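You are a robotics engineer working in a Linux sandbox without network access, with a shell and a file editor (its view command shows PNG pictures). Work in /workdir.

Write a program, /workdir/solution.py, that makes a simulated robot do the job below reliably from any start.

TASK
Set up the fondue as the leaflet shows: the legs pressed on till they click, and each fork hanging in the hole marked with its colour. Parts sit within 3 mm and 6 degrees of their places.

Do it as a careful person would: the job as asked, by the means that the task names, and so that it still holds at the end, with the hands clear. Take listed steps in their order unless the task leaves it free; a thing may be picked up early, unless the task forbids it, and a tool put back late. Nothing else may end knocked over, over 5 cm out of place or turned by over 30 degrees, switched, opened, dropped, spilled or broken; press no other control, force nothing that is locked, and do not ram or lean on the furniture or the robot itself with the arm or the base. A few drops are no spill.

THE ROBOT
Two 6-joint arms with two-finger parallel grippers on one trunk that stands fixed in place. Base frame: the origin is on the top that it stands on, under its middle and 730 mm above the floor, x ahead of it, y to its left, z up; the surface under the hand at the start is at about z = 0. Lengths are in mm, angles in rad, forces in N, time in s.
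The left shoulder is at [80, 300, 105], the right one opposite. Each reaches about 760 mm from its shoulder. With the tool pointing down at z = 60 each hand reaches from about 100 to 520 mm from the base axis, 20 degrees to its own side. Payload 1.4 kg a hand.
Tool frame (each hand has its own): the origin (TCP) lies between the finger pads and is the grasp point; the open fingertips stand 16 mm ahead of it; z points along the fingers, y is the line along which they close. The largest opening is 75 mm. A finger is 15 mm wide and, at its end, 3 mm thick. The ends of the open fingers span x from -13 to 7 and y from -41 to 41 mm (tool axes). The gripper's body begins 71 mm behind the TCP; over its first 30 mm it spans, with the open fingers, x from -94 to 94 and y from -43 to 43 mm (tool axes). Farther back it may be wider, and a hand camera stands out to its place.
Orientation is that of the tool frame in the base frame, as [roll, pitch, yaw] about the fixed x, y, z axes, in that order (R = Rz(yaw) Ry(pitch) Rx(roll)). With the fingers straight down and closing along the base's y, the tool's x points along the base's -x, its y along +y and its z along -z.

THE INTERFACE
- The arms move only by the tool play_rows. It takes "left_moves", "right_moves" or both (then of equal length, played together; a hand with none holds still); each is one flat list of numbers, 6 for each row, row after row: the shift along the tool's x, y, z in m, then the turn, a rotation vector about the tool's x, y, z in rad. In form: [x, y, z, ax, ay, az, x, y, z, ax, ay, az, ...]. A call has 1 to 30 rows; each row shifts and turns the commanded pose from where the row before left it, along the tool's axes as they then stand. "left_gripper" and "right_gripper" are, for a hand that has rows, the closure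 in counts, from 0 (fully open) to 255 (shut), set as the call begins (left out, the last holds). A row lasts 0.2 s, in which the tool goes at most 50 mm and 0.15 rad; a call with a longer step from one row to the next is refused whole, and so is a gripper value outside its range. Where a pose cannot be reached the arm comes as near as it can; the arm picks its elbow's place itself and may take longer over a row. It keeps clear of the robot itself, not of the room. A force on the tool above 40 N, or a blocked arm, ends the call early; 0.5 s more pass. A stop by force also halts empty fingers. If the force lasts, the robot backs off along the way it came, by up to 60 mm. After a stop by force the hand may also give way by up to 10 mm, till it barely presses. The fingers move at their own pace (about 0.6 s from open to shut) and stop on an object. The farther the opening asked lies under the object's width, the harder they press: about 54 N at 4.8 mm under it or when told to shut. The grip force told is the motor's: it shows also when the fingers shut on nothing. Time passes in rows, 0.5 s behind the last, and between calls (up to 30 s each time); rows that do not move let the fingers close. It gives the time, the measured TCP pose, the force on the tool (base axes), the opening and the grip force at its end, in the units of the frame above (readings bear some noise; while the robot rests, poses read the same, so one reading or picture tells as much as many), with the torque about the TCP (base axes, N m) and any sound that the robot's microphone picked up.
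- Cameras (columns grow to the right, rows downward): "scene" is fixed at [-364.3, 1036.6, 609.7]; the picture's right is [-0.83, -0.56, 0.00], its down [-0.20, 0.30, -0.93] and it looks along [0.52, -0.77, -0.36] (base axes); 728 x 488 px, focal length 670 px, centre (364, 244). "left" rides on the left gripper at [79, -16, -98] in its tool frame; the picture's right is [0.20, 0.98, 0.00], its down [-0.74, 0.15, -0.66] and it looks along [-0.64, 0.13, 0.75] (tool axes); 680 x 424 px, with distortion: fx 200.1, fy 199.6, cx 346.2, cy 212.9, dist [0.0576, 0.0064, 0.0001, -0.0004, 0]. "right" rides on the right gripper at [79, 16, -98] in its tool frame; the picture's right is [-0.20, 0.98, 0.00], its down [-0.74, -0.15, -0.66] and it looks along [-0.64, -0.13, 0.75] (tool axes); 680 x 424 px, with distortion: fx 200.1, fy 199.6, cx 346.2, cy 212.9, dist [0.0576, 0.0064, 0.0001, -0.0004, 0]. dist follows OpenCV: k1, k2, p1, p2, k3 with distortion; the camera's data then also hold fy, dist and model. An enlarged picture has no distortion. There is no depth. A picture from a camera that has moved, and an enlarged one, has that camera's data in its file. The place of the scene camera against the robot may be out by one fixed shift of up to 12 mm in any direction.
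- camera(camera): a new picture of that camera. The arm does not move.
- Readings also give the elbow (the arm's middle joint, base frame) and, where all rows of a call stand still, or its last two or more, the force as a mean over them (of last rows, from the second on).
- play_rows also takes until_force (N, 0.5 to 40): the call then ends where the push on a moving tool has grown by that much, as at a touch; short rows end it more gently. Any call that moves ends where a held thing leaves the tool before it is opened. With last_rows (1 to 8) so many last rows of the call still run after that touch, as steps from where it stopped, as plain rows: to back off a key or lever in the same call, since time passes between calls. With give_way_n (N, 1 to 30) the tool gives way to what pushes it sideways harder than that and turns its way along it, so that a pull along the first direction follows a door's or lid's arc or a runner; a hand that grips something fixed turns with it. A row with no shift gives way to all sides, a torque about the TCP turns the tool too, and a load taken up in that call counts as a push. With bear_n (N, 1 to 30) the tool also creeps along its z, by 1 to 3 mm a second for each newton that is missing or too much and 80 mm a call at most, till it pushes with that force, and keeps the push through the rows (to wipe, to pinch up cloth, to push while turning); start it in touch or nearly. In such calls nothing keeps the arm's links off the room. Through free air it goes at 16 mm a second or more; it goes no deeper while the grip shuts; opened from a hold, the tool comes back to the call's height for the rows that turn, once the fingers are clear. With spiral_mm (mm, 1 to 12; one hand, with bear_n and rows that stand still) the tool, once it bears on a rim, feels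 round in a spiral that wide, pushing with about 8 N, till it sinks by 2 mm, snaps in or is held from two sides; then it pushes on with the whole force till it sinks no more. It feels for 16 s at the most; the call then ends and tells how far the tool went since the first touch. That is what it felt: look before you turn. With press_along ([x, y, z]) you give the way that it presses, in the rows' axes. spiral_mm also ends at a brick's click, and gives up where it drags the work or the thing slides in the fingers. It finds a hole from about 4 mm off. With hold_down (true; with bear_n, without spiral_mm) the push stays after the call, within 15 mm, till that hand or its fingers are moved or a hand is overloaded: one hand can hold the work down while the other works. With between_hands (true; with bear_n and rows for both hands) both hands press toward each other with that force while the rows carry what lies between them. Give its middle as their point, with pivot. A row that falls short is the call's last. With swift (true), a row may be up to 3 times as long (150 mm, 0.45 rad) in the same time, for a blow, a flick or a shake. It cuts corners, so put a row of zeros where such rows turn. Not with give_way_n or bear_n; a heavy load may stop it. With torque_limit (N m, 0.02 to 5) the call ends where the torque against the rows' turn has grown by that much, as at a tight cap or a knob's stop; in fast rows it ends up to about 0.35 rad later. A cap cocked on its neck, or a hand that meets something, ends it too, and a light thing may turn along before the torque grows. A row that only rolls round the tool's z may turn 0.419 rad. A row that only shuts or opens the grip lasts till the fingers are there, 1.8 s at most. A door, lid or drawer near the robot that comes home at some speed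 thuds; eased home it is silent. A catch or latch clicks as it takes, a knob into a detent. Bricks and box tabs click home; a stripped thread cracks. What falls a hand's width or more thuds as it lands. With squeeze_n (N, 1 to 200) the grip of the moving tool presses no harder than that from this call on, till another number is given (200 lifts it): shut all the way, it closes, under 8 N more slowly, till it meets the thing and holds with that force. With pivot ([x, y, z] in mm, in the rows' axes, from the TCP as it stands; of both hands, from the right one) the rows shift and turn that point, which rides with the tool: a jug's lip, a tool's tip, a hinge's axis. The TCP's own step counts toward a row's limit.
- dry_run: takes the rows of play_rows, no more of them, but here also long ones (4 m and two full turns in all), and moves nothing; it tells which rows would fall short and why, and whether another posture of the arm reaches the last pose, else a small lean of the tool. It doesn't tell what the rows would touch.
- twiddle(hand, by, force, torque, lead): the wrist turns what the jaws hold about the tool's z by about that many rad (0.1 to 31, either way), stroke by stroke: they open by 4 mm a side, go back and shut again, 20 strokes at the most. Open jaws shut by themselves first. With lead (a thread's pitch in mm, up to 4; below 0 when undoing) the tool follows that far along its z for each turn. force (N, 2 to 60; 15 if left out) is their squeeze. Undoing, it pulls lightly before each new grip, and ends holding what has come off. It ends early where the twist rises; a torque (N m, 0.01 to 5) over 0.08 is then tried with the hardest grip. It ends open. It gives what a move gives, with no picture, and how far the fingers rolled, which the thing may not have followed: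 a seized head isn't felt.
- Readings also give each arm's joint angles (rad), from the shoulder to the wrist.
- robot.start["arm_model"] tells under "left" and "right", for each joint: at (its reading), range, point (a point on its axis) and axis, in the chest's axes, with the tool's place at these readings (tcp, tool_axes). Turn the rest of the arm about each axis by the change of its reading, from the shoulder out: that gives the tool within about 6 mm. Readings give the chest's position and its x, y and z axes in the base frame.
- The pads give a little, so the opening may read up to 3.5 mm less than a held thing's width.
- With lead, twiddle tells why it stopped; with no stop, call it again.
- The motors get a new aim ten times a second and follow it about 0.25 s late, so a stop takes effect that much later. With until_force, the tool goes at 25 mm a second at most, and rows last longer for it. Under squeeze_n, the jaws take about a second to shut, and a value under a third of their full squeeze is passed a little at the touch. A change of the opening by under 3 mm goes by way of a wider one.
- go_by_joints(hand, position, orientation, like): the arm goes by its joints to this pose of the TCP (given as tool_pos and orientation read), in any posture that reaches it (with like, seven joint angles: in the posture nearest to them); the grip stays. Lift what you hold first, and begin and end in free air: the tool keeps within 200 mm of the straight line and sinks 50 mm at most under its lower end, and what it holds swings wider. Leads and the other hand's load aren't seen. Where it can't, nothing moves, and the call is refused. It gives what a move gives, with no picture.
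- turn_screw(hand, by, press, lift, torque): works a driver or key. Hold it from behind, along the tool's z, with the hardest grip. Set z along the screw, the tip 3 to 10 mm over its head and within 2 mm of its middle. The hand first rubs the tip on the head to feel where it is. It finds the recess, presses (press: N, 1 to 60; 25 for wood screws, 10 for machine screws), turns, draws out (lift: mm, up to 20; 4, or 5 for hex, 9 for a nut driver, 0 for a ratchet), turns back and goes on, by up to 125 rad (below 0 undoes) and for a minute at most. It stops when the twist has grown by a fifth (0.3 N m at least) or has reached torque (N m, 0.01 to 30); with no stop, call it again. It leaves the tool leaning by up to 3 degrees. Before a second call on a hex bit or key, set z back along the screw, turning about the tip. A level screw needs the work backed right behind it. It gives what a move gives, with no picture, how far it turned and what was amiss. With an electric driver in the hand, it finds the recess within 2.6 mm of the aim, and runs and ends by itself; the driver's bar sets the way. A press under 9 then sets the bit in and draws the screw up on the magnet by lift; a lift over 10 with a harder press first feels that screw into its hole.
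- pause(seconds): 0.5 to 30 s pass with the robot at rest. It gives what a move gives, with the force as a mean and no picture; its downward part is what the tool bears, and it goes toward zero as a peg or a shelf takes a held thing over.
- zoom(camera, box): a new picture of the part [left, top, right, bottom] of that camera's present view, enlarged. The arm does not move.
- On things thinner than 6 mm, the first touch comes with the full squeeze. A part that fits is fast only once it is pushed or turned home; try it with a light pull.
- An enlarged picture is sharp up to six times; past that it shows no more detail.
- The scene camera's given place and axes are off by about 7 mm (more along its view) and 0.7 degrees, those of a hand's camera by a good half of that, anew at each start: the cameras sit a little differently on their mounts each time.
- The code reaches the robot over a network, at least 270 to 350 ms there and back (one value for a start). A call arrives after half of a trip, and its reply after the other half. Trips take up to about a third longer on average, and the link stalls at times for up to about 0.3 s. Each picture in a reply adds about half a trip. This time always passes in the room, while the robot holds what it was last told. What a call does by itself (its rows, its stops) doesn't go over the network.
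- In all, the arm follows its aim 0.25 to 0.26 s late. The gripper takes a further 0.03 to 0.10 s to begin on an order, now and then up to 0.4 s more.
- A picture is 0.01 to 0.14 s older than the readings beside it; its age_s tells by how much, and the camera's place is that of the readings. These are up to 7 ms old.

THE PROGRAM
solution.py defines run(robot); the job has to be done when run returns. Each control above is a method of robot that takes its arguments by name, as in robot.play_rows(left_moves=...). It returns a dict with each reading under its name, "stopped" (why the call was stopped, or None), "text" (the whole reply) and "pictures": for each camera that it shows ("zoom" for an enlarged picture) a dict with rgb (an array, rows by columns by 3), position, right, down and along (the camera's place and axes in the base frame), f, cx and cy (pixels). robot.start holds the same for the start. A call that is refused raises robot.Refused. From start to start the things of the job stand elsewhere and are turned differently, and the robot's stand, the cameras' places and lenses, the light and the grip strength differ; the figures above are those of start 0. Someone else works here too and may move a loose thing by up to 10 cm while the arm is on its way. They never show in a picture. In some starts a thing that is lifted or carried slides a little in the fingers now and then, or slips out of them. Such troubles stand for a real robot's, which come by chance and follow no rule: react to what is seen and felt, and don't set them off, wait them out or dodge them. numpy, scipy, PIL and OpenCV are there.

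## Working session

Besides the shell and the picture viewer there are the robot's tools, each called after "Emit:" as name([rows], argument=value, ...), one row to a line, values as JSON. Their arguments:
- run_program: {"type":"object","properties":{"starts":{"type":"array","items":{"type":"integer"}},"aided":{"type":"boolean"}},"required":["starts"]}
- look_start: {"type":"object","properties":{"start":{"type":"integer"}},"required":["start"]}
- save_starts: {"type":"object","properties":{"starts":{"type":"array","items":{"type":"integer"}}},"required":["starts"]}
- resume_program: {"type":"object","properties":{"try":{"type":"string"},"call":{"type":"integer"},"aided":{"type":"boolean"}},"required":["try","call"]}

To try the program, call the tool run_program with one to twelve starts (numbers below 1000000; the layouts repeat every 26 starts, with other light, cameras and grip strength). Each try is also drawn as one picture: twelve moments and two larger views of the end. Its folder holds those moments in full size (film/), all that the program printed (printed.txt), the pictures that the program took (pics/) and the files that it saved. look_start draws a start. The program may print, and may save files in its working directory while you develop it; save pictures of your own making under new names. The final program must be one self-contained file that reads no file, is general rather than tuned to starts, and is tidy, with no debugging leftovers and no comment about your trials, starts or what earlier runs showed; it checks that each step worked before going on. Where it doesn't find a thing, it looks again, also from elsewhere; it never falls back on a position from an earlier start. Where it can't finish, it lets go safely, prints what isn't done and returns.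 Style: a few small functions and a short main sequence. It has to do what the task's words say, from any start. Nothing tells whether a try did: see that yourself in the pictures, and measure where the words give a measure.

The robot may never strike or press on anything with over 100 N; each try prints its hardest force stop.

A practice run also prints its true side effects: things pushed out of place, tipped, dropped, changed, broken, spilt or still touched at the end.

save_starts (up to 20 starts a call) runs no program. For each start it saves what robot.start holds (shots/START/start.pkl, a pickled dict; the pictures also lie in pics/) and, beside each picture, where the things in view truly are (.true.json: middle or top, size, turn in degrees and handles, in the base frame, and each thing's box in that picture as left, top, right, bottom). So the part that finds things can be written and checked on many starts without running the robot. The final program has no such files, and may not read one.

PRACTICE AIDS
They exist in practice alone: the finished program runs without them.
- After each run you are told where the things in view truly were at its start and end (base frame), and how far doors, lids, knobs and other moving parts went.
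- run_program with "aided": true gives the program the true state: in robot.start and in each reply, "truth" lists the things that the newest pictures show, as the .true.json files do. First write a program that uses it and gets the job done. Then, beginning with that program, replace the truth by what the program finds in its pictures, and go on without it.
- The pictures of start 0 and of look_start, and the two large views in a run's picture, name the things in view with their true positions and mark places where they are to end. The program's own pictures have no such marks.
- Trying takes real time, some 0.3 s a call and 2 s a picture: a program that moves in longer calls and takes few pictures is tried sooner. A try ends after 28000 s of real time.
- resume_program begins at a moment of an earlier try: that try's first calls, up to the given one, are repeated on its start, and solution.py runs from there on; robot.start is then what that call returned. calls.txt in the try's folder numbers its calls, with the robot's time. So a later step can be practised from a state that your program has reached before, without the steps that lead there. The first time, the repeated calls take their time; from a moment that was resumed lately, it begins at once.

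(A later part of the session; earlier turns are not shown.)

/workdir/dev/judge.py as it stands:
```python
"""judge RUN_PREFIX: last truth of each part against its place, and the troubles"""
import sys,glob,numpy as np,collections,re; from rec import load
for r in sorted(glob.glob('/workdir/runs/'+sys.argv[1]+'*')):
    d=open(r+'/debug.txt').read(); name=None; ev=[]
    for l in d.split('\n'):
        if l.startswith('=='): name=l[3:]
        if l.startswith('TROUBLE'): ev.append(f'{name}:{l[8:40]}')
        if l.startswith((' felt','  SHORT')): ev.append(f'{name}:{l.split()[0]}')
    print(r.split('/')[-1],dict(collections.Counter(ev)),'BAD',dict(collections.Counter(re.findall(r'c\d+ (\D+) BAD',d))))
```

Emit:
run_program(starts=[66,75,53,56,57,58,59,60,61,62,63,64], aided=true)

```text
start 66: the program ran to its end; ended at 1262 s after 670 calls; force stops 0; side effects: none; picture: runs/026_start66/film.png
truly, at the start (base frame, mm): fondue board middle [282.0, -491.0, 14.0], turned -87.0 degrees; burner cup middle [98.0, -831.0, 10.0], turned -37.0 degrees; tea light middle [175.0, -825.0, 8.0], turned -127.0 degrees; pot ring middle [370.0, -266.0, 18.0], turned -95.0 degrees; fondue pot middle [357.0, -811.0, 35.0], turned 149.0 degrees; fondue fork middle [310.0, -650.0, 89.0], turned -88.0 degrees; fondue fork middle [222.0, -654.0, 89.0], turned -88.0 degrees; fondue fork middle [353.0, -649.0, 89.0], turned -88.0 degrees; fondue fork middle [266.0, -652.0, 89.0], turned -88.0 degrees; fondue leg middle [195.0, -89.0, 53.0], turned -86.0 degrees; fondue leg middle [241.0, -86.0, 53.0], turned -86.0 degrees; fondue leg middle [287.0, -83.0, 53.0], turned -86.0 degrees; fondue leg middle [333.0, -79.0, 53.0], turned -86.0 degrees; ring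 rest middle [370.0, -266.0, 7.0], turned -95.0 degrees; lamp slat middle [404.0, 180.0, 71.0], turned 0.0 degrees; lamp slat middle [404.0, 142.0, 71.0], turned 0.0 degrees
truly, at the end (base frame, mm): fondue board middle [282.0, -491.0, 14.0], turned -87.0 degrees; pot ring middle [283.0, -491.0, 90.0], turned -87.0 degrees; fondue pot middle [314.0, -518.0, 114.0], turned -42.0 degrees; fondue fork middle [310.0, -650.0, 89.0], turned -84.0 degrees; fondue fork middle [363.0, -487.0, 96.0], turned -85.0 degrees; fondue fork middle [279.0, -410.0, 96.0], turned -89.0 degrees; fondue fork middle [202.0, -495.0, 96.0], turned -87.0 degrees; fondue leg middle [232.0, -445.0, 57.0], turned -141.0 degrees; fondue leg middle [237.0, -541.0, 57.0], turned -148.0 degrees; fondue leg middle [333.0, -536.0, 57.0], turned -142.0 degrees; fork holder middle [288.0, -651.0, 43.0], turned 2.0 degrees; ring rest middle [370.0, -266.0, 7.0], turned -95.0 degrees; lamp slat middle [404.0, 180.0, 71.0], turned 0.0 degrees; lamp slat middle [404.0, 142.0, 71.0], turned 0.0 degrees; lamp slat middle [404.0, 104.0, 71.0], turned 0.0 degrees; peg board middle [264.0, -84.0, 10.0], turned 4.0 degrees
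tea light: it is not where it was
red fork: it sticks on the rim
red fork: it sticks on the rim
red fork: it sticks on the rim
red fork: it sticks on the rim
red fork: it sticks on the rim
red fork: it sticks on the rim
red fork: it sticks on the rim
Not done: red fork
real 1818s cpu 60s

start 75: the program ran to its end; ended at 947 s after 480 calls; force stops 0; side effects: none; picture: runs/026_start75/film.png
truly, at the start (base frame, mm): fondue board middle [281.0, -197.0, 14.0], turned -92.0 degrees; burner cup middle [224.0, -474.0, 10.0], turned 158.0 degrees; tea light middle [209.0, -617.0, 8.0], turned -148.0 degrees; pot ring middle [282.0, 33.0, 18.0], turned -88.0 degrees; fondue pot middle [377.0, -535.0, 35.0], turned -91.0 degrees; fondue fork middle [374.0, -364.0, 89.0], turned -78.0 degrees; fondue fork middle [288.0, -382.0, 89.0], turned -78.0 degrees; fondue fork middle [417.0, -354.0, 89.0], turned -78.0 degrees; fondue fork middle [331.0, -373.0, 89.0], turned -78.0 degrees; fondue leg middle [229.0, 189.0, 53.0], turned -77.0 degrees; fondue leg middle [274.0, 199.0, 53.0], turned -77.0 degrees; fondue leg middle [319.0, 209.0, 53.0], turned -77.0 degrees; lamp slat middle [404.0, 290.0, 71.0], turned 0.0 degrees; lamp slat middle [404.0, 328.0, 71.0], turned 0.0 degrees; lamp slat middle [404.0, 366.0, 71.0], turned 0.0 degrees; lamp slat middle [404.0, 404.0, 71.0], turned 0.0 degrees
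truly, at the end (base frame, mm): fondue board middle [281.0, -197.0, 14.0], turned -92.0 degrees; burner cup middle [281.0, -197.0, 21.0], turned -131.0 degrees; tea light middle [281.0, -198.0, 28.0], turned -62.0 degrees; pot ring middle [281.0, 33.0, 18.0], turned -88.0 degrees; fondue pot middle [377.0, -535.0, 35.0], turned -91.0 degrees; fondue fork middle [374.0, -364.0, 89.0], turned -78.0 degrees; fondue fork middle [288.0, -382.0, 89.0], turned -78.0 degrees; fondue fork middle [417.0, -354.0, 89.0], turned -78.0 degrees; fondue fork middle [331.0, -373.0, 89.0], turned -78.0 degrees; fondue leg middle [331.0, -151.0, 57.0], turned -137.0 degrees; fondue leg middle [235.0, -147.0, 57.0], turned -139.0 degrees; fondue leg middle [327.0, -247.0, 57.0], turned -128.0 degrees; light bulb middle [245.0, 305.0, 43.0], turned -90.0 degrees; locking plate middle [235.0, 425.0, 9.0], turned -90.0 degrees; bulb block middle [245.0, 305.0, 11.0], turned -90.0 degrees; fork holder middle [353.0, -368.0, 43.0], turned 12.0 degrees
leg: it does not click
ring: it sticks on the rim
ring: it sticks on the rim
ring: it sticks on the rim
ring: it sticks on the rim
ring: it sticks on the rim
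ring: it sticks on the rim
ring: it sticks on the rim
Not done: ring, pot, blue fork, green fork, yellow fork, red fork
real 1410s cpu 51s

start 53: the program ran to its end; ended at 1122 s after 589 calls; force stops 0; side effects: none; picture: runs/026_start53/film.png
truly, at the start (base frame, mm): fondue board middle [295.0, 105.0, 14.0], turned -91.0 degrees; burner cup middle [26.0, -124.0, 10.0], turned -97.0 degrees; tea light middle [348.0, -249.0, 8.0], turned 155.0 degrees; pot ring middle [348.0, 336.0, 18.0], turned -95.0 degrees; fondue pot middle [509.0, -251.0, 35.0], turned -40.0 degrees; fondue fork middle [206.0, -67.0, 89.0], turned -98.0 degrees; fondue fork middle [119.0, -55.0, 89.0], turned -98.0 degrees; fondue fork middle [250.0, -72.0, 89.0], turned -98.0 degrees; fondue fork middle [163.0, -61.0, 89.0], turned -98.0 degrees; fondue leg middle [155.0, 484.0, 53.0], turned -85.0 degrees; fondue leg middle [201.0, 487.0, 53.0], turned -85.0 degrees; fondue leg middle [247.0, 491.0, 53.0], turned -85.0 degrees; fondue leg middle [293.0, 495.0, 53.0], turned -85.0 degrees; ring rest middle [348.0, 336.0, 7.0], turned -95.0 degrees; sample sign middle [390.0, -495.0, 20.0], turned -90.0 degrees; leaflet middle [607.0, 133.0, 133.0], turned -95.0 degrees
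truly, at the end (base frame, mm): fondue board middle [295.0, 105.0, 14.0], turned -91.0 degrees; pot ring middle [296.0, 105.0, 90.0], turned -91.0 degrees; fondue pot middle [323.0, 76.0, 114.0], turned -47.0 degrees; fondue fork middle [295.0, 23.0, 96.0], turned -92.0 degrees; fondue fork middle [377.0, 104.0, 96.0], turned -90.0 degrees; fondue fork middle [216.0, 105.0, 96.0], turned -91.0 degrees; fondue leg middle [247.0, 57.0, 57.0], turned -137.0 degrees; fondue leg middle [343.0, 56.0, 57.0], turned -129.0 degrees; medium trivet bar middle [170.0, -440.0, 9.0], turned 0.0 degrees; long trivet bar middle [170.0, -485.0, 9.0], turned 0.0 degrees; peg board middle [224.0, 489.0, 10.0], turned 5.0 degrees; medium trivet bar middle [170.0, -530.0, 9.0], turned 0.0 degrees; light bulb middle [245.0, 605.0, 43.0], turned -90.0 degrees; ring rest middle [347.0, 335.0, 7.0], turned -95.0 degrees; short trivet bar middle [10.0, -480.0, 9.0], turned -90.0 degrees; bulb block middle [245.0, 605.0, 11.0], turned -90.0 degrees
leg: it sticks on the rim
ring: it sticks on the rim
pot: it is not where it was
The fondue is set up.
real 1496s cpu 60s

start 56: the program did not end by itself; ended at 103 s after 56 calls; force stops 0; side effects: none; picture: runs/026_start56/film.png
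truly, at the start (base frame, mm): fondue board middle [270.0, 110.0, 14.0], turned -90.0 degrees; burner cup middle [133.0, -150.0, 10.0], turned -104.0 degrees; tea light middle [297.0, -188.0, 8.0], turned 138.0 degrees; pot ring middle [262.0, 334.0, 18.0], turned -83.0 degrees; fondue pot middle [430.0, -227.0, 35.0], turned 99.0 degrees; fondue fork middle [312.0, -40.0, 89.0], turned -90.0 degrees; fondue fork middle [224.0, -40.0, 89.0], turned -90.0 degrees; fondue fork middle [356.0, -40.0, 89.0], turned -90.0 degrees; fondue fork middle [268.0, -40.0, 89.0], turned -90.0 degrees; fondue leg middle [225.0, 522.0, 53.0], turned -98.0 degrees; fondue leg middle [271.0, 516.0, 53.0], turned -98.0 degrees; fondue leg middle [316.0, 510.0, 53.0], turned -98.0 degrees; fondue leg middle [362.0, 504.0, 53.0], turned -98.0 degrees; ring rest middle [262.0, 334.0, 7.0], turned -83.0 degrees; leaflet middle [588.0, 181.0, 133.0], turned -103.0 degrees; sample sign middle [390.0, -495.0, 20.0], turned -90.0 degrees
truly, at the end (base frame, mm): fondue board middle [270.0, 110.0, 14.0], turned -90.0 degrees; burner cup middle [133.0, -150.0, 10.0], turned -104.0 degrees; pot ring middle [262.0, 334.0, 18.0], turned -83.0 degrees; fondue pot middle [430.0, -227.0, 35.0], turned 99.0 degrees; fondue fork middle [312.0, -40.0, 89.0], turned -90.0 degrees; fondue fork middle [224.0, -40.0, 89.0], turned -90.0 degrees; fondue fork middle [356.0, -40.0, 89.0], turned -90.0 degrees; fondue fork middle [268.0, -40.0, 89.0], turned -90.0 degrees; fondue leg middle [225.0, 522.0, 53.0], turned -98.0 degrees; fondue leg middle [271.0, 516.0, 53.0], turned -98.0 degrees; fondue leg middle [316.0, 510.0, 53.0], turned -98.0 degrees; fondue leg middle [362.0, 504.0, 53.0], turned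 -98.0 degrees; medium trivet bar middle [170.0, -440.0, 9.0], turned 0.0 degrees; long trivet bar middle [170.0, -485.0, 9.0], turned 0.0 degrees; medium trivet bar middle [170.0, -530.0, 9.0], turned 0.0 degrees; light bulb middle [245.0, 605.0, 43.0], turned -90.0 degrees

start 57: the program ran to its end; ended at 1017 s after 552 calls; force stops 0; side effects: none; picture: runs/026_start57/film.png
truly, at the start (base frame, mm): fondue board middle [233.0, 12.0, 14.0], turned -101.0 degrees; burner cup middle [15.0, -103.0, 10.0], turned -99.0 degrees; tea light middle [123.0, -216.0, 8.0], turned 71.0 degrees; pot ring middle [291.0, 245.0, 18.0], turned -92.0 degrees; fondue pot middle [331.0, -348.0, 35.0], turned -111.0 degrees; fondue fork middle [332.0, -159.0, 89.0], turned -87.0 degrees; fondue fork middle [244.0, -163.0, 89.0], turned -87.0 degrees; fondue fork middle [376.0, -157.0, 89.0], turned -87.0 degrees; fondue fork middle [288.0, -161.0, 89.0], turned -87.0 degrees; fondue leg middle [245.0, 396.0, 53.0], turned -95.0 degrees; fondue leg middle [291.0, 392.0, 53.0], turned -95.0 degrees; fondue leg middle [337.0, 388.0, 53.0], turned -95.0 degrees; ring rest middle [291.0, 245.0, 7.0], turned -92.0 degrees; fork holder middle [310.0, -160.0, 43.0], turned 3.0 degrees; peg board middle [268.0, 394.0, 10.0], turned -5.0 degrees; lamp slat middle [404.0, 490.0, 71.0], turned 0.0 degrees
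truly, at the end (base frame, mm): fondue board middle [233.0, 12.0, 14.0], turned -101.0 degrees; pot ring middle [233.0, 11.0, 90.0], turned -101.0 degrees; fondue pot middle [255.0, -20.0, 114.0], turned -57.0 degrees; fondue fork middle [217.0, -68.0, 96.0], turned -98.0 degrees; fondue fork middle [313.0, -4.0, 96.0], turned -102.0 degrees; fondue fork middle [248.0, 91.0, 96.0], turned -32.0 degrees; fondue fork middle [153.0, 27.0, 96.0], turned -53.0 degrees; fondue leg middle [177.0, -26.0, 57.0], turned -162.0 degrees; fondue leg middle [271.0, -44.0, 57.0], turned -167.0 degrees; light bulb middle [245.0, 505.0, 43.0], turned -90.0 degrees; peg board middle [268.0, 394.0, 10.0], turned -5.0 degrees; bulb block middle [245.0, 505.0, 11.0], turned -90.0 degrees; medium trivet bar middle [170.0, -540.0, 9.0], turned 0.0 degrees; long trivet bar middle [170.0, -585.0, 9.0], turned 0.0 degrees; ring rest middle [292.0, 248.0, 7.0], turned -91.0 degrees; lamp slat middle [404.0, 490.0, 71.0], turned 0.0 degrees
blue fork: it sticks on the rim
The fondue is set up.
real 1414s cpu 58s

start 58: the program ran to its end; ended at 222 s after 165 calls; force stops 0; side effects: none; picture: runs/026_start58/film.png
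truly, at the start (base frame, mm): fondue board middle [227.0, 114.0, 14.0], turned -92.0 degrees; burner cup middle [417.0, 45.0, 10.0], turned 104.0 degrees; tea light middle [31.0, -177.0, 8.0], turned -160.0 degrees; pot ring middle [257.0, 348.0, 18.0], turned -91.0 degrees; fondue pot middle [386.0, -206.0, 35.0], turned -21.0 degrees; fondue fork middle [319.0, -54.0, 89.0], turned -88.0 degrees; fondue fork middle [231.0, -57.0, 89.0], turned -88.0 degrees; fondue fork middle [363.0, -52.0, 89.0], turned -88.0 degrees; fondue fork middle [275.0, -55.0, 89.0], turned -88.0 degrees; fondue leg middle [293.0, 522.0, 53.0], turned -89.0 degrees; fondue leg middle [339.0, 523.0, 53.0], turned -89.0 degrees; fondue leg middle [385.0, 524.0, 53.0], turned -89.0 degrees; ring rest middle [257.0, 348.0, 7.0], turned -91.0 degrees; sample sign middle [390.0, -495.0, 20.0], turned -90.0 degrees; leaflet middle [601.0, 162.0, 133.0], turned -91.0 degrees; peg board middle [316.0, 522.0, 10.0], turned 1.0 degrees
truly, at the end (base frame, mm): fondue board middle [227.0, 114.0, 14.0], turned -92.0 degrees; burner cup middle [227.0, 114.0, 21.0], turned 82.0 degrees; tea light middle [31.0, -177.0, 8.0], turned -160.0 degrees; pot ring middle [257.0, 348.0, 18.0], turned -91.0 degrees; fondue pot middle [386.0, -206.0, 35.0], turned -21.0 degrees; fondue fork middle [319.0, -54.0, 89.0], turned -88.0 degrees; fondue fork middle [275.0, -55.0, 89.0], turned -88.0 degrees; fondue leg middle [247.0, 521.0, 53.0], turned -89.0 degrees; fondue leg middle [293.0, 522.0, 53.0], turned -89.0 degrees; fondue leg middle [339.0, 523.0, 53.0], turned -89.0 degrees; fondue leg middle [385.0, 524.0, 53.0], turned -89.0 degrees; medium trivet bar middle [170.0, -440.0, 9.0], turned 0.0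 degrees; ring rest middle [257.0, 348.0, 7.0], turned -91.0 degrees; long trivet bar middle [170.0, -485.0, 9.0], turned 0.0 degrees; medium trivet bar middle [170.0, -530.0, 9.0], turned 0.0 degrees; light bulb middle [245.0, 605.0, 43.0], turned -90.0 degrees
tea light: there is no clear way
tea light: there is no clear way
tea light: there is no clear way
tea light: there is no clear way
tea light: there is no clear way
tea light: there is no clear way
tea light: there is no clear way
Not done: tea light, leg, leg, leg, leg, ring, pot, blue fork, green fork, yellow fork, red fork
real 412s cpu 41s

start 59: the program ran to its end; ended at 1097 s after 569 calls; force stops 0; side effects: none; picture: runs/026_start59/film.png
truly, at the start (base frame, mm): fondue board middle [254.0, 106.0, 14.0], turned -83.0 degrees; burner cup middle [44.0, -170.0, 10.0], turned -73.0 degrees; tea light middle [183.0, -153.0, 8.0], turned -40.0 degrees; pot ring middle [270.0, 341.0, 18.0], turned -86.0 degrees; fondue pot middle [385.0, -276.0, 35.0], turned -7.0 degrees; fondue fork middle [353.0, -72.0, 89.0], turned -91.0 degrees; fondue fork middle [265.0, -70.0, 89.0], turned -91.0 degrees; fondue fork middle [397.0, -72.0, 89.0], turned -91.0 degrees; fondue fork middle [309.0, -71.0, 89.0], turned -91.0 degrees; fondue leg middle [231.0, 502.0, 53.0], turned -90.0 degrees; fondue leg middle [277.0, 502.0, 53.0], turned -90.0 degrees; fondue leg middle [323.0, 502.0, 53.0], turned -90.0 degrees; fondue leg middle [369.0, 502.0, 53.0], turned -90.0 degrees; leaflet middle [552.0, 226.0, 133.0], turned -91.0 degrees; ring rest middle [270.0, 341.0, 7.0], turned -86.0 degrees; sample sign middle [390.0, -495.0, 20.0], turned -90.0 degrees
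truly, at the end (base frame, mm): fondue board middle [254.0, 106.0, 14.0], turned -83.0 degrees; pot ring middle [255.0, 105.0, 90.0], turned -83.0 degrees; fondue pot middle [290.0, 84.0, 114.0], turned -33.0 degrees; fondue fork middle [353.0, -72.0, 89.0], turned -91.0 degrees; fondue fork middle [265.0, -70.0, 89.0], turned -91.0 degrees; fondue fork middle [396.0, -72.0, 89.0], turned -91.0 degrees; fondue fork middle [175.0, 96.0, 96.0], turned -46.0 degrees; fondue leg middle [296.0, 159.0, 57.0], turned -129.0 degrees; fondue leg middle [201.0, 148.0, 57.0], turned -137.0 degrees; fondue leg middle [212.0, 52.0, 57.0], turned -153.0 degrees; fondue leg middle [308.0, 64.0, 57.0], turned -144.0 degrees; medium trivet bar middle [170.0, -440.0, 9.0], turned 0.0 degrees; long trivet bar middle [170.0, -485.0, 9.0], turned 0.0 degrees; ring rest middle [271.0, 343.0, 7.0], turned -86.0 degrees; medium trivet bar middle [170.0, -530.0, 9.0], turned 0.0 degrees; peg board middle [300.0, 502.0, 10.0], turned 0.0 degrees
leg: it sticks on the rim
leg: it sticks on the rim
green fork: the ring is not where it was
green fork: the ring is not where it was
green fork: the ring is not where it was
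green fork: the ring is not where it was
green fork: the ring is not where it was
green fork: the ring is not where it was
green fork: the ring is not where it was
Not done: green fork, yellow fork, red fork
real 1490s cpu 62s

start 60: the program ran to its end; ended at 1182 s after 613 calls; force stops 0; side effects: fork yellow is still touched; picture: runs/026_start60/film.png
truly, at the start (base frame, mm): fondue board middle [270.0, 110.0, 14.0], turned -90.0 degrees; burner cup middle [230.0, -128.0, 10.0], turned -72.0 degrees; tea light middle [110.0, -110.0, 8.0], turned -22.0 degrees; pot ring middle [315.0, 331.0, 18.0], turned -86.0 degrees; fondue pot middle [379.0, -247.0, 35.0], turned 0.0 degrees; fondue fork middle [300.0, -44.0, 89.0], turned -93.0 degrees; fondue fork middle [212.0, -38.0, 89.0], turned -93.0 degrees; fondue fork middle [344.0, -46.0, 89.0], turned -93.0 degrees; fondue fork middle [256.0, -41.0, 89.0], turned -93.0 degrees; fondue leg middle [237.0, 515.0, 53.0], turned -88.0 degrees; fondue leg middle [283.0, 517.0, 53.0], turned -88.0 degrees; fondue leg middle [329.0, 519.0, 53.0], turned -88.0 degrees; fondue leg middle [375.0, 521.0, 53.0], turned -88.0 degrees; ring rest middle [315.0, 331.0, 7.0], turned -86.0 degrees; sample sign middle [390.0, -495.0, 20.0], turned -90.0 degrees; peg board middle [306.0, 518.0, 10.0], turned 2.0 degrees
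truly, at the end (base frame, mm): fondue board middle [270.0, 110.0, 14.0], turned -90.0 degrees; pot ring middle [271.0, 110.0, 90.0], turned -90.0 degrees; fondue pot middle [300.0, 82.0, 114.0], turned -44.0 degrees; fondue fork middle [300.0, -44.0, 89.0], turned -93.0 degrees; fondue fork middle [-160.0, 616.0, 619.0], turned -171.0 degrees; fondue fork middle [271.0, 191.0, 96.0], turned -90.0 degrees; fondue fork middle [190.0, 110.0, 96.0], turned -89.0 degrees; fondue leg middle [222.0, 158.0, 57.0], turned -143.0 degrees; fondue leg middle [222.0, 62.0, 57.0], turned -128.0 degrees; fondue leg middle [318.0, 62.0, 57.0], turned -150.0 degrees; medium trivet bar middle [170.0, -440.0, 9.0], turned 0.0 degrees; long trivet bar middle [170.0, -485.0, 9.0], turned 0.0 degrees; medium trivet bar middle [170.0, -530.0, 9.0], turned 0.0 degrees; short trivet bar middle [10.0, -480.0, 9.0], turned -90.0 degrees; sample sign middle [390.0, -495.0, 20.0], turned -90.0 degrees; short trivet bar middle [-35.0, -480.0, 9.0], turned -90.0 degrees
pot: it is not where it was
blue fork: it sticks on the rim
yellow fork: the ring is not where it was
yellow fork: the arm cannot get there
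yellow fork: the arm cannot get there
yellow fork: the arm cannot get there
yellow fork: the arm cannot get there
yellow fork: the arm cannot get there
yellow fork: there is no clear way
yellow fork: there is no clear way
Not done: yellow fork, red fork
Parking the arms: there is no clear way
real 1679s cpu 65s

start 61: the program ran to its end; ended at 1161 s after 603 calls; force stops 0; side effects: none; picture: runs/026_start61/film.png
truly, at the start (base frame, mm): fondue board middle [259.0, 60.0, 14.0], turned -87.0 degrees; burner cup middle [-12.0, -89.0, 10.0], turned -17.0 degrees; tea light middle [456.0, -109.0, 8.0], turned -20.0 degrees; pot ring middle [240.0, 280.0, 18.0], turned -90.0 degrees; fondue pot middle [373.0, -293.0, 35.0], turned 100.0 degrees; fondue fork middle [297.0, -101.0, 89.0], turned -92.0 degrees; fondue fork middle [209.0, -98.0, 89.0], turned -92.0 degrees; fondue fork middle [341.0, -103.0, 89.0], turned -92.0 degrees; fondue fork middle [253.0, -100.0, 89.0], turned -92.0 degrees; fondue leg middle [145.0, 457.0, 53.0], turned -92.0 degrees; fondue leg middle [191.0, 455.0, 53.0], turned -92.0 degrees; fondue leg middle [237.0, 453.0, 53.0], turned -92.0 degrees; fondue leg middle [283.0, 452.0, 53.0], turned -92.0 degrees; ring rest middle [240.0, 280.0, 7.0], turned -90.0 degrees; fork holder middle [275.0, -100.0, 43.0], turned -2.0 degrees; lamp slat middle [404.0, 540.0, 71.0], turned 0.0 degrees
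truly, at the end (base frame, mm): fondue board middle [259.0, 60.0, 14.0], turned -87.0 degrees; pot ring middle [259.0, 60.0, 90.0], turned -87.0 degrees; fondue pot middle [287.0, 34.0, 114.0], turned -41.0 degrees; fondue fork middle [263.0, -21.0, 96.0], turned -87.0 degrees; fondue fork middle [340.0, 64.0, 96.0], turned -87.0 degrees; fondue fork middle [255.0, 141.0, 96.0], turned -85.0 degrees; fondue leg middle [304.0, 111.0, 57.0], turned -133.0 degrees; fondue leg middle [214.0, 9.0, 57.0], turned -156.0 degrees; fondue leg middle [310.0, 15.0, 57.0], turned -148.0 degrees; peg board middle [214.0, 454.0, 10.0], turned -2.0 degrees; medium trivet bar middle [170.0, -490.0, 9.0], turned 0.0 degrees; light bulb middle [245.0, 555.0, 43.0], turned -90.0 degrees; ring rest middle [241.0, 281.0, 7.0], turned -90.0 degrees; long trivet bar middle [170.0, -535.0, 9.0], turned 0.0 degrees; bulb block middle [245.0, 555.0, 11.0], turned -90.0 degrees; medium trivet bar middle [170.0, -580.0, 9.0], turned 0.0 degrees
cup: there is no clear way
cup: the arm cannot get there
leg: it sticks on the rim
leg: it sticks on the rim
The fondue is set up.
real 1578s cpu 62s

start 62: the program ran to its end; ended at 557 s after 294 calls; force stops 0; side effects: fondue leg is still touched; picture: runs/026_start62/film.png
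truly, at the start (base frame, mm): fondue board middle [270.0, 110.0, 14.0], turned -90.0 degrees; burner cup middle [134.0, -38.0, 10.0], turned -68.0 degrees; tea light middle [285.0, -328.0, 8.0], turned -152.0 degrees; pot ring middle [243.0, 339.0, 18.0], turned -86.0 degrees; fondue pot middle [338.0, -163.0, 35.0], turned 169.0 degrees; fondue fork middle [312.0, -40.0, 89.0], turned -90.0 degrees; fondue fork middle [224.0, -40.0, 89.0], turned -90.0 degrees; fondue fork middle [356.0, -40.0, 89.0], turned -90.0 degrees; fondue fork middle [268.0, -40.0, 89.0], turned -90.0 degrees; fondue leg middle [136.0, 510.0, 53.0], turned -91.0 degrees; fondue leg middle [182.0, 509.0, 53.0], turned -91.0 degrees; fondue leg middle [228.0, 508.0, 53.0], turned -91.0 degrees; fondue leg middle [274.0, 506.0, 53.0], turned -91.0 degrees; leaflet middle [566.0, 198.0, 133.0], turned -109.0 degrees; ring rest middle [243.0, 339.0, 7.0], turned -86.0 degrees; sample sign middle [390.0, -495.0, 20.0], turned -90.0 degrees
truly, at the end (base frame, mm): fondue board middle [230.0, 145.0, 14.0], turned -90.0 degrees; burner cup middle [229.0, 145.0, 21.0], turned -35.0 degrees; tea light middle [230.0, 144.0, 28.0], turned -86.0 degrees; pot ring middle [243.0, 341.0, 18.0], turned -86.0 degrees; fondue pot middle [338.0, -163.0, 35.0], turned 169.0 degrees; fondue fork middle [312.0, -40.0, 89.0], turned -90.0 degrees; fondue fork middle [224.0, -40.0, 89.0], turned -90.0 degrees; fondue fork middle [356.0, -40.0, 89.0], turned -90.0 degrees; fondue leg middle [278.0, 193.0, 57.0], turned -129.0 degrees; fondue leg middle [171.0, 393.0, 217.0], turned -61.0 degrees; fondue leg middle [274.0, 506.0, 53.0], turned -91.0 degrees; medium trivet bar middle [170.0, -440.0, 9.0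], turned 0.0 degrees; long trivet bar middle [170.0, -485.0, 9.0], turned 0.0 degrees; ring rest middle [243.0, 339.0, 7.0], turned -86.0 degrees; peg board middle [205.0, 508.0, 10.0], turned -1.0 degrees; medium trivet bar middle [170.0, -530.0, 9.0], turned 0.0 degrees
leg: it does not click
leg: it cannot be seen in the fingers
leg: the board is not where it was
leg: the arm cannot get there
leg: the arm cannot get there
leg: the arm cannot get there
leg: the arm cannot get there
leg: a pose is out of reach
Not done: leg, leg, leg, ring, pot, blue fork, green fork, yellow fork, red fork
real 861s cpu 45s

start 63: the program ran to its end; ended at 1008 s after 545 calls; force stops 0; side effects: none; picture: runs/026_start63/film.png
truly, at the start (base frame, mm): fondue board middle [244.0, 114.0, 14.0], turned -92.0 degrees; burner cup middle [101.0, -69.0, 10.0], turned -167.0 degrees; tea light middle [255.0, -304.0, 8.0], turned 104.0 degrees; pot ring middle [295.0, 339.0, 18.0], turned -96.0 degrees; fondue pot middle [369.0, -165.0, 35.0], turned 0.0 degrees; fondue fork middle [297.0, -46.0, 89.0], turned -91.0 degrees; fondue fork middle [209.0, -45.0, 89.0], turned -91.0 degrees; fondue fork middle [341.0, -47.0, 89.0], turned -91.0 degrees; fondue fork middle [253.0, -46.0, 89.0], turned -91.0 degrees; fondue leg middle [248.0, 506.0, 53.0], turned -97.0 degrees; fondue leg middle [293.0, 501.0, 53.0], turned -97.0 degrees; fondue leg middle [339.0, 495.0, 53.0], turned -97.0 degrees; fondue leg middle [385.0, 490.0, 53.0], turned -97.0 degrees; light bulb middle [245.0, 605.0, 43.0], turned -90.0 degrees; bulb block middle [245.0, 605.0, 11.0], turned -90.0 degrees; locking plate middle [235.0, 725.0, 9.0], turned -90.0 degrees
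truly, at the end (base frame, mm): fondue board middle [244.0, 114.0, 14.0], turned -92.0 degrees; pot ring middle [245.0, 114.0, 90.0], turned -91.0 degrees; fondue pot middle [275.0, 87.0, 114.0], turned -44.0 degrees; fondue fork middle [243.0, 33.0, 96.0], turned -93.0 degrees; fondue fork middle [326.0, 112.0, 96.0], turned -90.0 degrees; fondue fork middle [246.0, 195.0, 96.0], turned -94.0 degrees; fondue fork middle [163.0, 115.0, 96.0], turned -91.0 degrees; fondue leg middle [293.0, 161.0, 57.0], turned -137.0 degrees; fondue leg middle [197.0, 164.0, 57.0], turned -138.0 degrees; fondue leg middle [195.0, 68.0, 57.0], turned -154.0 degrees; fondue leg middle [291.0, 65.0, 57.0], turned -158.0 degrees; medium trivet bar middle [170.0, -440.0, 9.0], turned 0.0 degrees; long trivet bar middle [170.0, -485.0, 9.0], turned 0.0 degrees; medium trivet bar middle [170.0, -530.0, 9.0], turned 0.0 degrees; ring rest middle [295.0, 341.0, 7.0], turned -96.0 degrees; light bulb middle [245.0, 605.0, 43.0], turned -90.0 degrees
The fondue is set up.
real 1380s cpu 57s

start 64: the program ran to its end; ended at 1053 s after 554 calls; force stops 0; side effects: none; picture: runs/026_start64/film.png
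truly, at the start (base frame, mm): fondue board middle [257.0, 114.0, 14.0], turned -89.0 degrees; burner cup middle [318.0, -305.0, 10.0], turned -37.0 degrees; tea light middle [8.0, -130.0, 8.0], turned 89.0 degrees; pot ring middle [244.0, 329.0, 18.0], turned -91.0 degrees; fondue pot middle [327.0, -170.0, 35.0], turned 4.0 degrees; fondue fork middle [306.0, -48.0, 89.0], turned -88.0 degrees; fondue fork middle [218.0, -51.0, 89.0], turned -88.0 degrees; fondue fork middle [350.0, -47.0, 89.0], turned -88.0 degrees; fondue fork middle [262.0, -49.0, 89.0], turned -88.0 degrees; fondue leg middle [140.0, 499.0, 53.0], turned -93.0 degrees; fondue leg middle [186.0, 497.0, 53.0], turned -93.0 degrees; fondue leg middle [232.0, 494.0, 53.0], turned -93.0 degrees; fondue leg middle [278.0, 492.0, 53.0], turned -93.0 degrees; ring rest middle [244.0, 329.0, 7.0], turned -91.0 degrees; sample sign middle [390.0, -495.0, 20.0], turned -90.0 degrees; leaflet middle [623.0, 172.0, 133.0], turned -90.0 degrees
truly, at the end (base frame, mm): fondue board middle [257.0, 114.0, 14.0], turned -89.0 degrees; pot ring middle [257.0, 113.0, 90.0], turned -90.0 degrees; fondue pot middle [287.0, 86.0, 114.0], turned -44.0 degrees; fondue fork middle [257.0, 32.0, 96.0], turned -87.0 degrees; fondue fork middle [338.0, 114.0, 96.0], turned -87.0 degrees; fondue fork middle [257.0, 194.0, 96.0], turned -90.0 degrees; fondue leg middle [208.0, 161.0, 57.0], turned -144.0 degrees; fondue leg middle [210.0, 65.0, 57.0], turned -151.0 degrees; fondue leg middle [306.0, 66.0, 57.0], turned -150.0 degrees; medium trivet bar middle [170.0, -440.0, 9.0], turned 0.0 degrees; long trivet bar middle [170.0, -485.0, 9.0], turned 0.0 degrees; peg board middle [209.0, 495.0, 10.0], turned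 -3.0 degrees; ring rest middle [244.0, 330.0, 7.0], turned -90.0 degrees; medium trivet bar middle [170.0, -530.0, 9.0], turned 0.0 degrees; light bulb middle [245.0, 605.0, 43.0], turned -90.0 degrees; short trivet bar middle [10.0, -480.0, 9.0], turned -90.0 degrees
leg: it sticks on the rim
The fondue is set up.
real 1440s cpu 58s
```

```bash
cd /workdir/dev; python3 judge.py 026
```

```text
026_start53 {'leg:felt': 2, 'leg:it sticks on the rim': 1, 'ring:felt': 2, 'ring:it sticks on the rim': 1, 'pot:it is not where it was': 1} BAD {'pot': 1, 'ring': 2}
026_start56 {} BAD {}
026_start57 {'blue fork:felt': 2, 'blue fork:it sticks on the rim': 1} BAD {'board': 1, 'pot': 1, 'ring': 6}
026_start58 {'tea light:there is no clear way': 7, 'tea light:tea light, leg, leg, leg, leg, r': 1} BAD {}
026_start59 {'leg:felt': 4, 'leg:it sticks on the rim': 2, 'green fork:the ring is not where it was': 7, 'green fork:green fork, yellow fork, red for': 1} BAD {'board': 1, 'ring': 15}
026_start60 {'pot:it is not where it was': 1, 'blue fork:felt': 2, 'blue fork:it sticks on the rim': 1, 'yellow fork:the ring is not where it was': 1, 'yellow fork:SHORT': 5, 'yellow fork:the arm cannot get there': 5, 'yellow fork:there is no clear way': 3, 'yellow fork:yellow fork, red fork': 1} BAD {'pot': 1, 'ring': 5}
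026_start61 {'cup:there is no clear way': 1, 'cup:SHORT': 1, 'cup:the arm cannot get there': 1, 'leg:felt': 4, 'leg:it sticks on the rim': 2} BAD {'board': 1, 'ring': 2}
026_start62 {'leg:felt': 2, 'leg:it does not click': 1, 'leg:it cannot be seen in the fingers': 1, 'leg:the board is not where it was': 1, 'leg:SHORT': 5, 'leg:the arm cannot get there': 4, 'leg:a pose is out of reach': 1, 'leg:leg, leg, leg, ring, pot, blue f': 1} BAD {'leg': 7, 'board': 2}
026_start63 {} BAD {'ring': 4}
026_start64 {'tea light:SHORT': 2, 'leg:felt': 2, 'leg:it sticks on the rim': 1} BAD {'pot': 1, 'ring': 1}
026_start66 {'tea light:it is not where it was': 1, 'red fork:felt': 14, 'red fork:it sticks on the rim': 7, 'red fork:red fork': 1} BAD {'tea light': 1, 'board': 1, 'ring': 3}
026_start75 {'leg:it does not click': 1, 'leg:felt': 1, 'ring:felt': 14, 'ring:it sticks on the rim': 7, 'ring:ring, pot, blue fork, green fork': 1} BAD {}
```

```bash
cd /workdir/runs; free -m | head -2; cat /sys/fs/cgroup/memory.max /sys/fs/cgroup/memory.events 2>/dev/null | tr '\n' ' '; tail -2 026_start56/debug.txt; cat 026_start56/printed.txt | tail -3; echo ---60; grep -A14 "TROUBLE the ring is not" 026_start60/debug.txt | cut -c1-230; echo ---62; grep -B14 -A3 "does not click" 026_start62/debug.txt | grep -v settle| cut -c1-130; echo ---75;  grep -B9 -A22 "does not click" 026_start75/debug.txt | grep -v -E "settle|fit"| cut -c1-130
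```

```text
               total        used        free      shared  buff/cache   available
Mem:            3984         358        3302          13         556        3626
candidate [ 132 -144    0] 4.78
spot cup [ 132. -144.    0.] 0 +++++++
---60
TROUBLE the ring is not where it was
== yellow fork
  route 1 ends [15.7 69. ] lack 2.6
  route 2 ends [69.3 34.3] lack 0.0
  route 3 ends [69.3 34.3] lack 0.0
spot board [270.2 113.4  -0.6] 1 ++
   fit 167 c546 yellow fork OK n79 s0.94 u1 [-0.4  0.1 -0.   0.2  0.3  0.  -0.5] 4.7px/mm
  route 3 ends [31. 15.] lack 0.0
  route 4 ends [31. 15.] lack 0.0
   !! c550 left hand out of reach, approached as far as the arm can row 12 (row 12: the arm can't take that pose from this posture; short by 7.0 mm and 0.017 rad)
  SHORT False None
TROUBLE the arm cannot get there
== yellow fork
   !! c552 left hand out of reach, approached as far as the arm can row 10 (row 10: the arm can't take that pose from this posture; short by 16.0 mm and 0.087 rad)
  SHORT False None
---62
   fit 53 c214 board OK n290 s0.58 u5 [-0.6  0.4 -0.6  0.1  0.1 -0.  -0.3] 2.8px/mm
   fit 54 c215 board OK n163 s0.43 u20 [-0.2  0.  -0.8  0.1  0.2 -0.1 -1.4] 3.9px/mm
   fit 55 c215 leg OK n60 s0.68 u0 [-0.1  0.1 -0.1 -0.   0.4 -0.  -0.2] 5.3px/mm
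 hover [ 5.1  0.9 20.3  0.4 -1.2  0.1]
 down to 7 [25.8  4.4 13.4  1.1 -5.   0.2] F [ 1.8 -1.4 22.2]
 felt round [42.9  7.2  9.6  1.4 -7.9 -0.3] F [ 3.1 -2.3 15.4]
 felt round [42.3  6.3  2.6  1.2 -7.2 -0.4] F [ 4.6 -2.9 10.1]
 press 8 [40.1  5.9 -1.9  1.  -6.7 -0.5] F [ 5.4 -4.4 18.4] 
 press 13 [42.   6.6 -5.3  1.2 -6.9 -0.6] F [ 5.7 -5.5 20.9] 
 press 18 [ 49.3   7.9 -11.3   1.2  -7.7  -0.7] F [ 8.4 -6.8 18.3] 
 press 23 [ 52.7   8.4 -14.2   1.3  -8.1  -0.7] F [ 9.5 -9.4 15.2] 
 press 28 [ 51.3   8.1 -15.8   1.2  -7.8  -0.7] F [10.3 -8.  14.3] 
TROUBLE it does not click
== leg
   fit 56 c227 leg BAD n60 s0.03 u0 [0. 0. 0. 0. 0. 0. 0.] 5.3px/mm
   fit 57 c228 leg BAD n60 s0.45 u6 [-4.9  2.4 -2.8  3.1  0.3  0.  -0. ] 4.0px/mm
---75
 hover [-0.5 -0.5 15.6 -0.2 -0.2 -0.2]
 down to 7 [0.3 3.4 6.9 0.4 0.  0.2] F [1.4 1.7 0.7]
 press 8 [ 0.7  2.2  6.2  0.4 -0.1  0. ] F [-1.1  0.4 10.8] 
 press 13 [ 1.2  2.   6.   0.6 -0.2 -0. ] F [ 0.2  0.6 16.6] 
 press 18 [ 0.6  0.1  4.7  0.2 -0.2  0.1] F [ 0.3  0.4 21. ] 
 press 23 [ 0.4 -2.8  0.7 -0.6  0.1 -0. ] F [ 0.4  0.4 24.4] 
 press 28 [-0.2 -4.   0.2 -0.9 -0.1  0.1] F [-1.4 -0.5 30.2] 
TROUBLE it does not click
== leg
  route 0 ends [29.5 15.4] lack 0.0
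 hover [ 0.5  0.  26.6 -0.4  0.   0.2]
 hover [-0.1 -0.4 16.  -0.3 -0.1 -0.2]
 down to 7 [ 0.3 -0.8  4.5 -0.1  0.1  0.2] F [ 0.   0.9 -0.7]
   !! c182 heard snap
 press 8 [-0.3 -2.1 -5.8 -0.8  0.3  0.2] F [-2.7 -0.3  1.8] snap
 check True [-1.1  0.4  0.9 -0.1 -0.1 -0. ]
#### job 3 call 189 t 341.4
== leg
```

```bash
cd /workdir; ls; ls dev dev/src; wc -l dev/src/*.py; ls runs | tail -20
```

```text
dev
pics
runs
shots
solution.py
start0
dev:
__pycache__
all3.sh
b1.py
b2.py
b3.py
b4.py
b5.py
bench.py
build.py
c1.py
common.py
d23.pkl
d5.pkl
debug.py
dry.pkl
dry2.pkl
e.py
ed.py
f1.py
fm.py
g1.py
g10.py
g2.py
g3.py
g4.py
g5.py
g6.py
g7.py
g8.py
g9.py
hard.pkl
harvest.py
judge.py
k1.py
k2.py
kin.py
layouts.txt
live.py
lock0
lock1
lock2
lock3
lock4
lock5
lock6
lock7
lock8
m0.png
m12.png
m18.png
m24.png
m6.png
mont.py
mot.py
rec.py
replay.py
src
state.py
survey.pkl
t0.py
t1.py
t10.py
t11.py
t12.py
t13.py
t14.py
t15.py
t2.py
t3.py
t4.py
t5.py
t6.py
t7.py
t8.py
t9.py
v.png
v1.png
vis0.py

dev/src:
1_geom.py
2_parts.py
3_vision.py
4_arm.py
5_task.py
6_main.py
  156 dev/src/1_geom.py
  119 dev/src/2_parts.py
  198 dev/src/3_vision.py
  231 dev/src/4_arm.py
  180 dev/src/5_task.py
  277 dev/src/6_main.py
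 1161 total
022_start41
022_start44
022_start48
022_start50
022_start51
023_start32
024_start32
025_start32
026_start53
026_start56
026_start57
026_start58
026_start59
026_start60
026_start61
026_start62
026_start63
026_start64
026_start66
026_start75
```

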